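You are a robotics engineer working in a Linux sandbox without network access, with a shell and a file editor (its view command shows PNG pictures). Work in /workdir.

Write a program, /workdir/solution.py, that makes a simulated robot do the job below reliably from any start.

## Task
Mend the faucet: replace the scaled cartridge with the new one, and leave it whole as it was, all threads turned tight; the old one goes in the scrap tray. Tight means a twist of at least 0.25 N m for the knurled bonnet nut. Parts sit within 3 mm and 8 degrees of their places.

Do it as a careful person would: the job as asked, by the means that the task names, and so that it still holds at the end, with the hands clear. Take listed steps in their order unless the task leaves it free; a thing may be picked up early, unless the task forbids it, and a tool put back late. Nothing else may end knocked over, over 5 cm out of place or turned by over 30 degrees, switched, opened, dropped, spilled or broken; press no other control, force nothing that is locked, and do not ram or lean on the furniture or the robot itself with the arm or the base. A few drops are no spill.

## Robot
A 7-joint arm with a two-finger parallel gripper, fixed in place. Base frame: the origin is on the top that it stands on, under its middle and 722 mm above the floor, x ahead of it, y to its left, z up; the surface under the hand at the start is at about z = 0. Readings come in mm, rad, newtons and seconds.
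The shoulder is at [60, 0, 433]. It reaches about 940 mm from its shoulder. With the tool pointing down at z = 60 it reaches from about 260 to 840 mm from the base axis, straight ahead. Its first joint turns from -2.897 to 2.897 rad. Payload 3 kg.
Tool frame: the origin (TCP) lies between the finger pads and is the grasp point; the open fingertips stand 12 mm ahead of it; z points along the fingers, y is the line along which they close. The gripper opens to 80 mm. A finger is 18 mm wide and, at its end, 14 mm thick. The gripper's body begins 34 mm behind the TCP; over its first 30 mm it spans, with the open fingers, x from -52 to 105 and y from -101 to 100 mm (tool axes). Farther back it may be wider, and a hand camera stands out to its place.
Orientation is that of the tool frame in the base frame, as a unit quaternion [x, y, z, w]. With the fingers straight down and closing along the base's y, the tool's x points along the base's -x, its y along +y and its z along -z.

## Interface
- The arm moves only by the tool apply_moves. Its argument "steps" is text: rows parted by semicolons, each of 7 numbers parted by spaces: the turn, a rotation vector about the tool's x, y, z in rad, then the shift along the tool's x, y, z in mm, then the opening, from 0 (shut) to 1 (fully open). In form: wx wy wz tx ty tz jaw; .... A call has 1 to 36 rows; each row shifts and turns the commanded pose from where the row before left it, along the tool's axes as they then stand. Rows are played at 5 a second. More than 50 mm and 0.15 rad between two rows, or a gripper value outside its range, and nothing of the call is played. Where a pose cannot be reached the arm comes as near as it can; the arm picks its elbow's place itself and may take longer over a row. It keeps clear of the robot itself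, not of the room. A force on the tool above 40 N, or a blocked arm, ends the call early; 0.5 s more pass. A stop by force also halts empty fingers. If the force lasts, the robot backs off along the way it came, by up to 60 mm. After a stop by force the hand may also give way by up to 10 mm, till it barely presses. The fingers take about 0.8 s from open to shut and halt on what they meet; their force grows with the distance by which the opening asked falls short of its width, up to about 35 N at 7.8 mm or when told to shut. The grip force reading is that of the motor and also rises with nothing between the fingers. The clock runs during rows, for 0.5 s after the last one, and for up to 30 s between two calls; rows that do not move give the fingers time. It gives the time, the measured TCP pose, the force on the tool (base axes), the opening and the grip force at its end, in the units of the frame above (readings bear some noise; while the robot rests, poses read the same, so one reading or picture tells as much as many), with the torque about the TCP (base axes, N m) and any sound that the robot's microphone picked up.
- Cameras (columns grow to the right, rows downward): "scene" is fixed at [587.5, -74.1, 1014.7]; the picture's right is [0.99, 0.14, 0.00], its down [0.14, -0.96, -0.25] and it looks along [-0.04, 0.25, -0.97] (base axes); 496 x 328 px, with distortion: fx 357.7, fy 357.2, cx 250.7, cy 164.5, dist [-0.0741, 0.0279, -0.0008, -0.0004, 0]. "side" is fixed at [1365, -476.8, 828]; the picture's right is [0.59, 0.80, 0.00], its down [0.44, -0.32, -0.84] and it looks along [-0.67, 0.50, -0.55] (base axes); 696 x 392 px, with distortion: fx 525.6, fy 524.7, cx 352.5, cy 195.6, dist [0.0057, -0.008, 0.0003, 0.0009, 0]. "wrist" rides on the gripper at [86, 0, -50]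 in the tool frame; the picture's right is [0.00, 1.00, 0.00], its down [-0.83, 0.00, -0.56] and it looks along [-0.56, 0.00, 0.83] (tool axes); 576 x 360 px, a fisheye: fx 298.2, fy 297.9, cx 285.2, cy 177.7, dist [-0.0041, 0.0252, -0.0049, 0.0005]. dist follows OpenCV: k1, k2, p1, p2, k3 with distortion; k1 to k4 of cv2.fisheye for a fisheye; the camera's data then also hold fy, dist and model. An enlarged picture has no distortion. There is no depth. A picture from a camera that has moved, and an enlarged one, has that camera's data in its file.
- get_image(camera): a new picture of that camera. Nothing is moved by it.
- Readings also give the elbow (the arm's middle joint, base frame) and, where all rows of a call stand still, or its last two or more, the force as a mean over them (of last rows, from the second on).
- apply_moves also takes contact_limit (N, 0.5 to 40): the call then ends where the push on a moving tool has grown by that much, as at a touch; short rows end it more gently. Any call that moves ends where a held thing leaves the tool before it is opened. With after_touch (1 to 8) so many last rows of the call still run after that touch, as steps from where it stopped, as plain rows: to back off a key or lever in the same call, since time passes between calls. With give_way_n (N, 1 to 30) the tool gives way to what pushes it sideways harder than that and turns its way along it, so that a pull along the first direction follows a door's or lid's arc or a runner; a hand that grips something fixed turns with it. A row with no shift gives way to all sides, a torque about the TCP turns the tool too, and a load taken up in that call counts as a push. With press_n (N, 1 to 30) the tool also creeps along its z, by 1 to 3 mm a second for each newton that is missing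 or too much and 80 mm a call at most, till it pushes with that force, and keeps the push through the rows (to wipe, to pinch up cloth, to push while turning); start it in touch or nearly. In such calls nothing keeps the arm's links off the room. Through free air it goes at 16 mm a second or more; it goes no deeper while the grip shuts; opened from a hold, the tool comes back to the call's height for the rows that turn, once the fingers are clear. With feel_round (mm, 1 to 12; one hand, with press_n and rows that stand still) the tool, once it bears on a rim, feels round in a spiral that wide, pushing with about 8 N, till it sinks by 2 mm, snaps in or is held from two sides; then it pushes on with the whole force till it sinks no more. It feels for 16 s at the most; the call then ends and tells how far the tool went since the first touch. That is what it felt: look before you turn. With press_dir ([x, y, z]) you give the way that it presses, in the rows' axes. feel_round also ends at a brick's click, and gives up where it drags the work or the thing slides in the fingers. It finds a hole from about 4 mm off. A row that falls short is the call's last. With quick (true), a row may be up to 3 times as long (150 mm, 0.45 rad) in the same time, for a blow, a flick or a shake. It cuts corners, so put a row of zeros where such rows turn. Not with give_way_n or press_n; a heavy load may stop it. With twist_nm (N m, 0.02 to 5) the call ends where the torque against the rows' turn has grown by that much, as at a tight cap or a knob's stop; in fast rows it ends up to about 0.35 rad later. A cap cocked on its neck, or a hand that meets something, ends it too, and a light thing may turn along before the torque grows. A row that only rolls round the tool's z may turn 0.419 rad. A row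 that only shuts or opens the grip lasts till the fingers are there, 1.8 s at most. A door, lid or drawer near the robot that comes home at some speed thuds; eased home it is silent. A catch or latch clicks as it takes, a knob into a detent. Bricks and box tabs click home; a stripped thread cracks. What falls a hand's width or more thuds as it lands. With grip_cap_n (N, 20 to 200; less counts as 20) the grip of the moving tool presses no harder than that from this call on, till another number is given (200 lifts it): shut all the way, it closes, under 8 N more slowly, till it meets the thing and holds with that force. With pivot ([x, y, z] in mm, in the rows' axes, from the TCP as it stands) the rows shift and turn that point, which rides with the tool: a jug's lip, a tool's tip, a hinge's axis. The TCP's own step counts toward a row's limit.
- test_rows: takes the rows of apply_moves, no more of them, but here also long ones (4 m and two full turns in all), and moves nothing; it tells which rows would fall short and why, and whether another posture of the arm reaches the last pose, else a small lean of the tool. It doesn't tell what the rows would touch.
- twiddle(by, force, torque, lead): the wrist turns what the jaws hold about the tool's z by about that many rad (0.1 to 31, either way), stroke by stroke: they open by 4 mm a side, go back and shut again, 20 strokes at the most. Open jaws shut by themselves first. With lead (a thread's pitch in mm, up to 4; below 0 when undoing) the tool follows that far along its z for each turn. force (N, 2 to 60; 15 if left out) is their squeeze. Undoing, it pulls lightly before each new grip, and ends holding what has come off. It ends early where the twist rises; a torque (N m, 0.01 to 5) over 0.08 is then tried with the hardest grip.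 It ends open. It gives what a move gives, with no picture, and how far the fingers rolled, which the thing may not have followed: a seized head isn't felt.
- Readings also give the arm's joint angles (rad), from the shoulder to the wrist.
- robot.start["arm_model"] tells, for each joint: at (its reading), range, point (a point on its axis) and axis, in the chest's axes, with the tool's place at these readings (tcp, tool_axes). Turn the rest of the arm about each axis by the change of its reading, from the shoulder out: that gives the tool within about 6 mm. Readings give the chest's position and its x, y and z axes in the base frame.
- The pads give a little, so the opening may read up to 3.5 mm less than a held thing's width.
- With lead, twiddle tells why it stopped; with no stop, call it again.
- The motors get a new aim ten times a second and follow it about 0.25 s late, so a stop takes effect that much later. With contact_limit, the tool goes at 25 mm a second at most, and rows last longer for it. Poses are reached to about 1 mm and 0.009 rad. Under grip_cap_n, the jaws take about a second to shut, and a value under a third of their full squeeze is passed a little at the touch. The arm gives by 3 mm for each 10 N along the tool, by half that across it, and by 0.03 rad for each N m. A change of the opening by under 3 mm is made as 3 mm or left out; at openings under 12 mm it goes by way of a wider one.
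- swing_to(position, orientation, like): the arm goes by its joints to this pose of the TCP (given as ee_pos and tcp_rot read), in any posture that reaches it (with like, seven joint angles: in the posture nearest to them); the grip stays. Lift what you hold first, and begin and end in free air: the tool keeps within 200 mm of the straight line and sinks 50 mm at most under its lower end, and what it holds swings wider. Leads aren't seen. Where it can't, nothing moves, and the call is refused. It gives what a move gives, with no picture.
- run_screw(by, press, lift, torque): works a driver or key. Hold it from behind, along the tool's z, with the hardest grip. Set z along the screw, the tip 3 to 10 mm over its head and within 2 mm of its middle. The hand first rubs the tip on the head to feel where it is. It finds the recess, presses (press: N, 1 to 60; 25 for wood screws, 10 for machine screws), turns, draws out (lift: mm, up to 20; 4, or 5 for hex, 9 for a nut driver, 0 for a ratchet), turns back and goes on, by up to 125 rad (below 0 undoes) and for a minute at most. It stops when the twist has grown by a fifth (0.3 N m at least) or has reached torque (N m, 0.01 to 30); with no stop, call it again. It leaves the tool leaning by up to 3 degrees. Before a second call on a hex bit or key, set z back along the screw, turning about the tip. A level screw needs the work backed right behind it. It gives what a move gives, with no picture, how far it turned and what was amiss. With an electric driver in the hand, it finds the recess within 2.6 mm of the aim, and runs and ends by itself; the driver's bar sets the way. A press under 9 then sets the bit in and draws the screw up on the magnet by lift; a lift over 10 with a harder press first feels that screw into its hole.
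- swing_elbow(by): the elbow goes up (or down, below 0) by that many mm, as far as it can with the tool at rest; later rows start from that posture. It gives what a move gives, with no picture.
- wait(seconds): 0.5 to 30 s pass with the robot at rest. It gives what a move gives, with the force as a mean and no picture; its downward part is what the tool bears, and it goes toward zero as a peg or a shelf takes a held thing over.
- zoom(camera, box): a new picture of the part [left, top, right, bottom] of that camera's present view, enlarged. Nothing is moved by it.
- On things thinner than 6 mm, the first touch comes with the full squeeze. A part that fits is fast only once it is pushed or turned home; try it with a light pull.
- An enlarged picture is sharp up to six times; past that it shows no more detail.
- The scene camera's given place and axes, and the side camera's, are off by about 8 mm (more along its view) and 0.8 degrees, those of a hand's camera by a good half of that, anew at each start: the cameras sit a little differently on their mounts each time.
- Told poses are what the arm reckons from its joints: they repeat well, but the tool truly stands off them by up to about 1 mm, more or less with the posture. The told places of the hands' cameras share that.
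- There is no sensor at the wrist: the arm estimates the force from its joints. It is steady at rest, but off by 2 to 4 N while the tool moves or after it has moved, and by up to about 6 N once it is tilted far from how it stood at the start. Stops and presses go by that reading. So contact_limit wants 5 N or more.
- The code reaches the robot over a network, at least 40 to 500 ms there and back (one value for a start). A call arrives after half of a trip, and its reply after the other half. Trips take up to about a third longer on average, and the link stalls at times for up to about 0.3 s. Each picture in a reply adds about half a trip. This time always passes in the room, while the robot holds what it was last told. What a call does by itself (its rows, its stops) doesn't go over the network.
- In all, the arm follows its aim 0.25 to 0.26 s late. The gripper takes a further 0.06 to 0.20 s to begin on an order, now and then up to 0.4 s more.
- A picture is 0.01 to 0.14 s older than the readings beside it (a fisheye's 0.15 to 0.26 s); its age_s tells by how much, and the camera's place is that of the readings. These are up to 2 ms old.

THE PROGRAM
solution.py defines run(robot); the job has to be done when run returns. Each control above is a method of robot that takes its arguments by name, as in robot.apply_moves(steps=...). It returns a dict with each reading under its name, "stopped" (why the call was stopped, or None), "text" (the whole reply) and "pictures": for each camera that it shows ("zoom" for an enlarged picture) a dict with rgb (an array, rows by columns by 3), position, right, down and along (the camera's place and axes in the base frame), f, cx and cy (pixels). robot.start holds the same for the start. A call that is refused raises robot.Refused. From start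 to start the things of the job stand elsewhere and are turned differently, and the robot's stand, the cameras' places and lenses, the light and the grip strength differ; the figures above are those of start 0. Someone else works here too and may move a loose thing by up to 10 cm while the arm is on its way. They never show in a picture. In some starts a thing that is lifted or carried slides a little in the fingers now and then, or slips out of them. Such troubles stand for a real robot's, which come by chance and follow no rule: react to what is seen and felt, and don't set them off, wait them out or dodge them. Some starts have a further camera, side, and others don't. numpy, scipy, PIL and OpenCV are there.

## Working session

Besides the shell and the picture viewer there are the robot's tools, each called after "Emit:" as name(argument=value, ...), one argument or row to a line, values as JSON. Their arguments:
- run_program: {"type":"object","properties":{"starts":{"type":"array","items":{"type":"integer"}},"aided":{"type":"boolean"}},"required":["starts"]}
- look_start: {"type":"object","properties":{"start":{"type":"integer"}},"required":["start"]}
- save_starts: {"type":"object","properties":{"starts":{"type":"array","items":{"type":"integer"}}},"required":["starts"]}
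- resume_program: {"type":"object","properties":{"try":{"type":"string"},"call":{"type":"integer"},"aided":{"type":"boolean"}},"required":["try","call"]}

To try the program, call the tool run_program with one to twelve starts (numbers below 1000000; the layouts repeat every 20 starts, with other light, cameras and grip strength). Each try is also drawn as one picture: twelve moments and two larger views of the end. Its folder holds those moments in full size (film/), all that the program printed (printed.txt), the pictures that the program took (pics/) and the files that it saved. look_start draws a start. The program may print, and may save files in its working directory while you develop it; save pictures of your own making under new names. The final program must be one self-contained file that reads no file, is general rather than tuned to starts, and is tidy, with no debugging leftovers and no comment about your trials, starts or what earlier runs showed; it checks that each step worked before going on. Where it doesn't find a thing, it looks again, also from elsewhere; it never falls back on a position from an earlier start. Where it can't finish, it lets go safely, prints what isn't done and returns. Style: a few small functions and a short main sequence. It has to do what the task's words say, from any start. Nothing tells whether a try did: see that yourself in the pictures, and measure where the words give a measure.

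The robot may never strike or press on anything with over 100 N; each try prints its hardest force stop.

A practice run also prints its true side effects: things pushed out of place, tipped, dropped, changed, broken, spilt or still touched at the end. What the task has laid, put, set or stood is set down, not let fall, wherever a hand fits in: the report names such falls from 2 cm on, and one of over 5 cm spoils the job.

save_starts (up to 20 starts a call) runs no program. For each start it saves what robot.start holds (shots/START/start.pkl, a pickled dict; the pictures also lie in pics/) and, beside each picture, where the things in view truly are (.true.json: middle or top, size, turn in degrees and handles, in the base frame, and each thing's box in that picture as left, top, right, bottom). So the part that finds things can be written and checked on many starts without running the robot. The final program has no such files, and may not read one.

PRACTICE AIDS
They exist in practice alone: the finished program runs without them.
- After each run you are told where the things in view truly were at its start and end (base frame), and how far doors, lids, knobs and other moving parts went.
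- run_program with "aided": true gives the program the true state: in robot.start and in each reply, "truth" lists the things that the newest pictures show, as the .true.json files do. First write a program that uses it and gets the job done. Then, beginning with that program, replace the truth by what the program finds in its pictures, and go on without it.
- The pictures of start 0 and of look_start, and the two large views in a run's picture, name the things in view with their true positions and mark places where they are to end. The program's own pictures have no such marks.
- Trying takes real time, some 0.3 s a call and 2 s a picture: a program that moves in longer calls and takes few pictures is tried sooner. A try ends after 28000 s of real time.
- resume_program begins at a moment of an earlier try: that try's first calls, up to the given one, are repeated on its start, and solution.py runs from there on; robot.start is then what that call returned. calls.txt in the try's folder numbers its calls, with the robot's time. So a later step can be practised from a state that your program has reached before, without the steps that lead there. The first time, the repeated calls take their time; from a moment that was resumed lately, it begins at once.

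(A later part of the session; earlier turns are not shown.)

```bash
cd /workdir/dev; cat src/6_job.py; cat hooks.py; cat build.sh; cat sub.py; cat u.py
```

```text
# ---------------------------------------------------------------- the job

THREAD, LEAD = 5.0, 1.5                                     # the nut's travel, in all and for each turn
TIGHT = 0.5                                                 # N m; twice what is asked for


def glimpses(shop):
    """Pictures that may show the faucet, each with the stretch of bench to search: (picture, centre, radius)."""
    for camera, data in sorted(shop.robot.start["pictures"].items()):
        yield Picture(data, shop.bench[camera]), shop.arm.shoulder, 850
    for swing in (0, 0.7, -0.7, -1.4, 1.4):
        place = shop.arm.shoulder * (1, 1, 0) + carry(pose(yaw=swing), (520, 0, 0))
        picture = shop.look(place, 560, lean=0.2)
        if picture:
            yield picture, place, 350
        yield Picture(shop.robot.get_image(camera="scene")["pictures"]["scene"], shop.bench["scene"]), shop.arm.shoulder, 850


def find_faucet(shop, whole):
    for picture, centre, radius in glimpses(shop):
        T, quality = shop.spot(whole, [picture], centre, radius)
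        closer = quality > 0.7 * SURE and shop.look(carry(T, WHOLE.middle), 450, [0], 190, 0.15)
        if closer:
            whole.pose, quality = shop.spot(whole, [closer], carry(T, WHOLE.middle), 80)
            if quality > 0.8 * SURE:
                return closer
    raise Trouble("the faucet is nowhere to be seen")


def calibrate(shop, whole, first):
    """How the faucet stands and how the hand's camera truly sits, from several views of the faucet."""
    sightings, views = [], [(290, -1.5, 0.3), (270, -2.3, -0.1), (270, 0, 0.4), (320, 1.2, -0.1), (270, 2.3, 0.15)]
    pictures = [first] + [shop.look(whole.middle() + 55 * UP, far, [winding], 125, lean) for far, winding, lean in views]
    for picture in filter(None, pictures):
        starts = search(WHOLE, [grounded(WHOLE, whole.pose, 0 * UP)], grid(whole.middle(), 30, 2), picture, 2)
        T, quality = shop.refine(whole, starts, [picture], (10, 10, 10, 0.02, 0.02, 0.03), 4)
        if quality > 0.8 * SURE:
            seen, pixels, normals, _ = picture.outline(WHOLE, T, picture.screens)
            sightings.append((picture, WHOLE.points[seen], pixels, normals))
    if len(sightings) < 4:
        raise Mishap("the faucet does not show clearly")
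    level = pose(whole.pose[:3, 3] * (1, 1, 0), yaw_of(whole.pose))
    spread = np.array([20, 20, 1, 0.002, 0.002, 0.1, 4, 4, 4, 0.008, 0.008, 0.008])

    def misses(x):
        rows = [((picture.project(carry(nudged(level, x[:6]), points), nudged(picture.told, x[6:])) - pixels) * normals).sum(1)
                / picture.scale(level[:3, 3]) * 6 / len(points) ** 0.5 for picture, points, pixels, normals in sightings]
        return np.concatenate(rows + [x / spread])

    x = least_squares(misses, np.zeros(12), x_scale=spread).x
    return nudged(level, x[:6]), nudged(np.eye(4), x[6:])


def find_surroundings(shop):
    """Finds the things round the faucet from high above it, and from beside it if one that is needed is missing."""
    centre = shop.faucet.pose[:3, 3]
    for place in [centre, *grid(centre, 250, 250)[[0, 1, 3, 4]]]:
        pictures = list(filter(None, (shop.look(place, 580, [winding], lean=0.3) for winding in (2.1, 0, -2.1))))
        shop.overviews += pictures
        for thing in (shop.leaflet, shop.carton, shop.tray, shop.new):
            if not thing.known:
                thing.pose, quality = shop.spot(thing, pictures, place, 500)
                thing.known = quality > 0.8 * SURE
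        if shop.tray.known and shop.new.known:
            return
    raise Trouble("the scrap tray or the new cartridge is nowhere to be seen")


def survey(shop):
    if not shop.faucet.known:
        whole = Thing("faucet", WHOLE, 9)
        T, shop.mount = calibrate(shop, whole, find_faucet(shop, whole))
        for thing, height in ((shop.faucet, 0), (shop.old, CARTRIDGE_SEAT), (shop.nut, NUT_SEAT), (shop.lever, LEVER_SEAT)):
            thing.at(raised(T, height))
    find_surroundings(shop)


def offset(shop, part):
    """How far a part is from the faucet's axis, and how high."""
    x, y, z = carry(inv(shop.faucet.pose), part.pose[:3, 3])
    return np.hypot(x, y), z


def stroke(shop, start, angle, **options):
    """Grips the nut at `start` and turns it by an angle (above 0 does it up), leaning a little the way it goes."""
    shop.held = None
    shop.arm.grip(64)
    shop.follow(shop.arm.way(start, 10))
    shop.arm.settle()
    shop.width = shop.arm.grip(0)
    count = int(abs(angle) / (0.2 if options else 0.35)) + 1
    way = [start] + [start @ pose((np.sign(angle) + LEAD * turn / 2 / np.pi) * UP, turn) for turn in np.linspace(0, angle, count + 1)[1:]]
    return shop.follow(way, **options)


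def wrench_pose(shop, turn):
    """The hand on two flats of the seated nut, its last joint `turn` from the middle of its range."""
    grips = [raised(shop.faucet.pose, NUT_SEAT + 18) @ hand_pose(np.zeros(3), yaw_of(inv(shop.faucet.pose) @ shop.nut.pose) + spin) for spin in TWELFTHS]
    return min(grips, key=lambda T: abs(shop.arm.winding(T) - turn))


def unscrew(shop):
    """Turns the gripped nut back till a light pull lifts it."""
    start = wrench_pose(shop, np.pi / 2)
    for _ in range(16):
        height = shop.arm.tool[2, 3]
        shop.move(raised(shop.arm.aim, 4), 1, still=2)
        if shop.arm.tool[2, 3] > height + 3:
            shop.held = shop.nut
            return
        if stroke(shop, start, -np.pi):
            raise Mishap("the bonnet nut does not turn")
        shop.hold = hand_pose((shop.arm.tool[2, 3] - shop.faucet.pose[2, 3] - NUT_SEAT - THREAD) * UP, 0)
    raise Mishap("the bonnet nut does not come off")


def pick(shop, part, goals):
    """Takes a part up, first standing it upright where no grip leads to a goal; returns the goal."""
    for _ in range(4):
        shop.locate(part)
        goal = shop.take(part, goals)
        direct = goal is not None
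        if not direct and (goal := shop.take(part, shop.parking(part))) is None:
            raise Mishap(f"the hand cannot get at the {part.name}")
        away, height = offset(shop, part)
        if part is shop.nut and away < 5 and height < NUT_SEAT + THREAD + 2:
            unscrew(shop)
            goal = shop.plan(part, shop.hold, goals if direct else shop.parking(part))[1]
        shop.lift()
        if direct:
            return goal
        shop.set_down(goal)
        part.known = False
    raise Mishap(f"the {part.name} does not stay upright")


def take_off(shop, part):
    """Takes a part off the faucet and sets it aside."""
    if not part.known:
        shop.locate(part)
    if clearance(part.shape, raised(part.pose, 20), FAUCET, shop.faucet.pose) < 15 or offset(shop, part)[1] > 45:
        shop.set_down(pick(shop, part, shop.parking(part)))


def scrap_old(shop):
    old, tray = shop.old, shop.tray
    if not tray.known:
        shop.locate(tray)
    goal = pick(shop, old, shop.resting(old, [(0, carry(tray.pose, 4 * UP))]))
    shop.travel(raised(goal @ shop.hold, HOVER))
    shop.confirm(tray)
    shop.set_down(goal)
    pictures = shop.locate(old)
    tray.pose, quality = shop.refine(tray, [tray.pose], pictures, (3, 3, 1, 0.005, 0.005, 0.05))
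    tray.known = quality > 0.5 * SURE
    if not tray.known or (np.abs(carry(inv(tray.pose) @ old.pose, old.shape.middle)) > (45, 30, 26)).any():
        raise Mishap("the scaled cartridge is not in the tray")


def line_up(shop, seat, height):
    """Brings the held part over its seat (in the faucet's frame) as one picture of the two shows them."""
    part, arm = shop.held, shop.arm
    shop.travel(raised(shop.faucet.pose @ seat, height) @ shop.hold)
    arm.settle()
    expected = arm.tool @ inv(shop.hold)
    picture = shop.snap(expected[:3, 3] - 10 * UP, 65)
    held, quality = shop.refine(part, [raised(expected, -slide) for slide in (0, 4, 8)], [picture], (1, 1, 4, 0.02, 0.02, 0.05), 3)
    if quality < 0.7 * SURE:
        raise Mishap(f"the {part.name} sits askew in the fingers")
    shop.hold = inv(held) @ arm.tool
    faucet, quality = shop.refine(shop.faucet, [shop.faucet.pose], [picture], (0.5, 0.5, 0.1, 0.001, 0.001, 0.002), 2)
    goal = (faucet if quality > 0.5 * SURE else shop.faucet.pose) @ seat @ shop.hold
    shop.move(raised(goal, height), still=1)
    arm.settle()
    return goal


def put_on(shop, part, seat, yaws, height):
    """Takes a part up and lowers it, from a height, till it rests at a seat on the faucet."""
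    def goals(hold):
        if hold[2, 2] < -0.88 and hold[2, 3] > part.grips[0][0]:
            for yaw in yaws:
                yield 0, raised(shop.faucet.pose, seat) @ pose(yaw=yaw)

    seat = inv(shop.faucet.pose) @ pick(shop, part, goals)
    for _ in range(3):
        goal = line_up(shop, seat, height)
        shop.move(raised(goal, -4), 2.5, contact_limit=6)
        if shop.arm.tool[2, 3] > goal[2, 3] + 3:
            shop.follow([shop.arm.aim], still=4, press_n=10, feel_round=3, press_dir=(-shop.arm.tool[2, :3]).tolist())
            shop.arm.aim = shop.arm.tool
            shop.move(raised(shop.arm.aim, goal[2, 3] - shop.arm.aim[2, 3] - 4), 2, contact_limit=6)
        if shop.arm.tool[2, 3] < goal[2, 3] + 3:
            return
    raise Mishap(f"the {part.name} does not go on")


def check_seated(shop, part, seat, play, yaw=np.pi):
    """Looks whether a part sits straight on the faucet, within `play` of a height and `yaw` of the spout."""
    pictures = shop.locate(part)
    away, height = offset(shop, part)
    if away > 2 or abs(height - seat) > play or tilt_of(part.pose) > 0.07 or abs(yaw_of(inv(shop.faucet.pose) @ part.pose)) > yaw:
        raise Mishap(f"the {part.name} does not sit right")
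    return pictures


def fit_new(shop):
    put_on(shop, shop.new, CARTRIDGE_SEAT, [0], 35)
    shop.let_go()
    check_seated(shop, shop.new, CARTRIDGE_SEAT, 1.5, 0.12)


def screw_on(shop):
    nut = shop.nut
    put_on(shop, nut, NUT_SEAT + THREAD, TWELFTHS, 49)
    shop.let_go()
    check_seated(shop, nut, NUT_SEAT + THREAD, 2)
    start = wrench_pose(shop, -np.pi / 2)
    shop.travel(raised(start, HOVER))
    for _ in range(14):
        stopped = stroke(shop, start, np.pi, twist_nm=TIGHT)
        if stopped:
            break
    twist = abs(shop.arm.reply["torque"][2])
    shop.held, shop.hold = nut, hand_pose(18 * UP, 0)
    shop.let_go()
    pictures = check_seated(shop, nut, NUT_SEAT, 1.2)
    if "twist" not in (stopped or ""):
        raise Mishap("the bonnet nut did not come tight")
    shop.new.pose, _ = shop.refine(shop.new, [shop.new.pose], pictures, (0.5, 0.5, 0.5, 0.003, 0.003, 0.1), 2)


def press_on(shop):
    arm = shop.arm
    put_on(shop, shop.lever, LEVER_SEAT + 1, [yaw_of(inv(shop.faucet.pose) @ shop.new.pose)], 26)
    rest = arm.tool
    for depth in (9, 12, 16):
        shop.follow(between(arm.aim, raised(rest, -depth), 1.5))
        shop.move(raised(rest, 3), 2, still=2)
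        if arm.tool[2, 3] < rest[2, 3] + 1.8:
            shop.move(rest)
            shop.let_go()
            check_seated(shop, shop.lever, LEVER_SEAT, 1.5, 0.13)
            return
    raise Mishap("the lever does not snap home")


def persist(shop, step, *details, goes=10):
    """Does a step, and does it again after a mishap."""
    for left in reversed(range(goes)):
        try:
            shop.empty_hand()
            return step(shop, *details)
        except Mishap as mishap:
            print(f"Mishap: {mishap}.")
            if not left:
                raise


def withdraw(shop):
    """Sets down anything still held and raises the hand clear."""
    try:
        persist(shop, Shop.empty_hand, goes=3)
    except Mishap:
        shop.let_go()
    shop.move(raised(shop.arm.aim, max(0, 260 - shop.arm.aim[2, 3])))


def run(robot):
    shop = Shop(robot)
    steps = [("find the faucet, the tray and the new cartridge", survey),
             ("take the lever off", take_off, shop.lever),
             ("take the bonnet nut off", take_off, shop.nut),
             ("put the scaled cartridge in the tray", scrap_old),
             ("fit the new cartridge", fit_new),
             ("screw the bonnet nut tight", screw_on),
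             ("press the lever on", press_on)]
    try:
        while steps:
            persist(shop, *steps[0][1:])
            steps.pop(0)
        print("The faucet is mended.")
    except (Trouble, robot.Refused) as trouble:
        print(f"Stopped, as {trouble}. Not done: {'; '.join(step[0] for step in steps)}.")
    withdraw(shop)


# ======== dev hooks ========
import time as _time, traceback as _tb, builtins as _bi
_log = open('log.txt', 'a'); _S = {}
def _L(*a):
    s = _S.get('shop'); _log.write(('%6.1f ' % s.arm.reply['clock'] if s else '') + 'c%d ' % _S.get('n', 0) + ' '.join(str(x) for x in a) + '\n'); _log.flush()
def _sh(T): return '%s y%.1f t%.1f' % (np.round(T[:3, 3], 1).tolist(), np.degrees(yaw_of(T)), np.degrees(tilt_of(T)))
def _hd(T): return '%s h%.0f l%.0f' % (np.round(T[:3, 3], 1).tolist(), np.degrees(wrap(heading_of(T))), np.degrees(np.arctan2(T[2, 0], -T[2, 2])))
def _wrapm(cls, name, fmt):
    f = getattr(cls, name) if cls else globals()[name]
    def g(*a, **k):
        t = _time.process_time(); r = f(*a, **k); m = fmt(r, *a, **k)
        if m: _L(name, m, '(%.1fs)' % (_time.process_time() - t))
        return r
    setattr(cls, name, g) if cls else globals().__setitem__(name, g)
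_wrapm(Shop, 'refine', lambda r, s, th, st, p, *a, **k: '%s n%d p%d %s q%.2f' % (th.name, len(st), len(p), _sh(r[0]), r[1]))
_wrapm(Shop, 'spot', lambda r, s, th, *a, **k: th.name)
_wrapm(Shop, 'take', lambda r, s, th, *a, **k: '%s %s' % (th.name, None if r is None else 'w%.1f hold %s hand %s goal %s' % (s.width, _hd(s.hold), _hd(s.arm.tool), _sh(r))))
_wrapm(Shop, 'travel', lambda r, s, g: '%s q%s' % (_hd(g), np.round(s.arm.joints, 1).tolist()))
_wrapm(None, 'calibrate', lambda r, s, *a: 'mount %s %s F %s' % (np.round(r[1][:3, 3], 2), np.round(np.degrees(rotvec(r[1])), 2), _sh(r[0])))
_wrapm(None, 'line_up', lambda r, s, *a: 'hold %s goal %s' % (_hd(s.hold), _hd(r)))
_wrapm(None, 'stroke', lambda r, s, *a, **k: '%s w%.1f F%s T%s' % (_hd(s.arm.tool), s.arm.reply['width'], s.arm.reply['ft_force'], s.arm.reply['torque']))
_wrapm(None, 'check_seated', lambda r, s, p, *a: '%s %s' % (p.name, np.round(offset(s, p), 2)))
_init = Shop.__init__
def _ini(self, robot):
    _init(self, robot); _S['shop'] = self
Shop.__init__ = _ini
_fol = Arm.follow
def _follow(self, way, still=0, **o):
    r = _fol(self, way, still, **o); h = [l for l in self.reply['text'].split('\n') if l.startswith('heard')]
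    if r or h or o or _S.get('verbose'): _L('  >', o, _hd(self.tool), 'w%.1f' % self.reply['width'], 'F', self.reply['ft_force'], 'T', self.reply['torque'], (r or '')[:110], h)
    return r
Arm.follow = _follow
class _R:
    def __init__(s, r): s.r = r; s.start = r.start; s.Refused = r.Refused
    def __getattr__(s, n):
        f = getattr(s.r, n)
        def g(**k):
            _S['n'] = _S.get('n', 0) + 1; r = f(**k)
            if r.get('truth'): _L('    truth', '; '.join('%s %s y%s t%s' % (t['name'][-8:], t.get('centre', t.get('top')), t.get('yaw'), t.get('tilt')) for t in r['truth'] if 'leaf' not in t['name']))
            return r
        return g
def print(*a):
    _L('PRINT', *a); _bi.print(*a)
_run = run
def run(robot):
    t = _time.time()
    try: _run(_R(robot))
    except Exception: _L(_tb.format_exc()); _bi.print(_tb.format_exc()[-700:])
    _L('end real %.0fs cpu %.0fs' % (_time.time() - t, _time.process_time()))
#!/bin/bash
cd /workdir; cat dev/src/*.py > solution.py
for f in "$@"; do cat dev/$f.py >> solution.py; done
python3 -m py_compile solution.py && wc -l solution.py
def sub(f,*pairs):
    f='/workdir/dev/src/'+f if '/' not in f else f; s=open(f).read()
    for a,b in zip(pairs[::2],pairs[1::2]):
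        assert s.count(a)==1,(a,s.count(a)); s=s.replace(a,b)
    open(f,'w').write(s)
import json,glob,sys,pickle,time,os
for _f in sorted(glob.glob('/workdir/dev/src/*.py')): exec(compile(open(_f).read(),_f,'exec'))
rad=np.radians
def raw(f):
    c=json.load(open(f[:-4]+'.json')); c['rgb']=cv2.imread(f)[...,::-1].copy(); return c
def load(f,mount=np.eye(4),bench=None):
    c=raw(f); return Picture(c,bench_hue(c['rgb']) if bench is None else bench,mount)
def overlay(p,items,screens=(),k=1):
    im=cv2.resize(p.data['rgb'][...,::-1],None,fx=k,fy=k)
    for n,(sh,T) in enumerate(items):
        px=p.outline(sh,T,screens)[1]
        for u in px: cv2.circle(im,tuple(np.round(((u+.5)*k-.5)*8).astype(int)),8,[(0,255,0),(255,0,255),(255,255,0)][n%3],-1,cv2.LINE_AA,3)
    return im
def sheet(ims,cols,w=None,out='/workdir/dev/m.png'):
    if w:
        h=max(int(w*i.shape[0]/i.shape[1]) for i in ims); o=[]
        for i in ims:
            j=cv2.resize(i,(w,int(w*i.shape[0]/i.shape[1])),interpolation=cv2.INTER_AREA); c=np.zeros((h,w,3),np.uint8); c[:len(j)]=j; o.append(c)
        ims=o
    ims=list(ims)
    while len(ims)%cols: ims.append(ims[0]*0)
    cv2.imwrite(out,np.vstack([np.hstack(ims[i:i+cols]) for i in range(0,len(ims),cols)]))
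def show(T): return np.round(T[:3,3],1).tolist(), round(np.degrees(yaw_of(T)),1), round(np.degrees(tilt_of(T)),1)
def shot(s):
    st=pickle.load(open(f'/workdir/shots/{s}/start.pkl','rb')); T={}
    for f in glob.glob(f'/workdir/shots/{s}/pics/*.true.json'):
        for t in json.load(open(f))['things']: T[t['name']]=t
    return st,T
```

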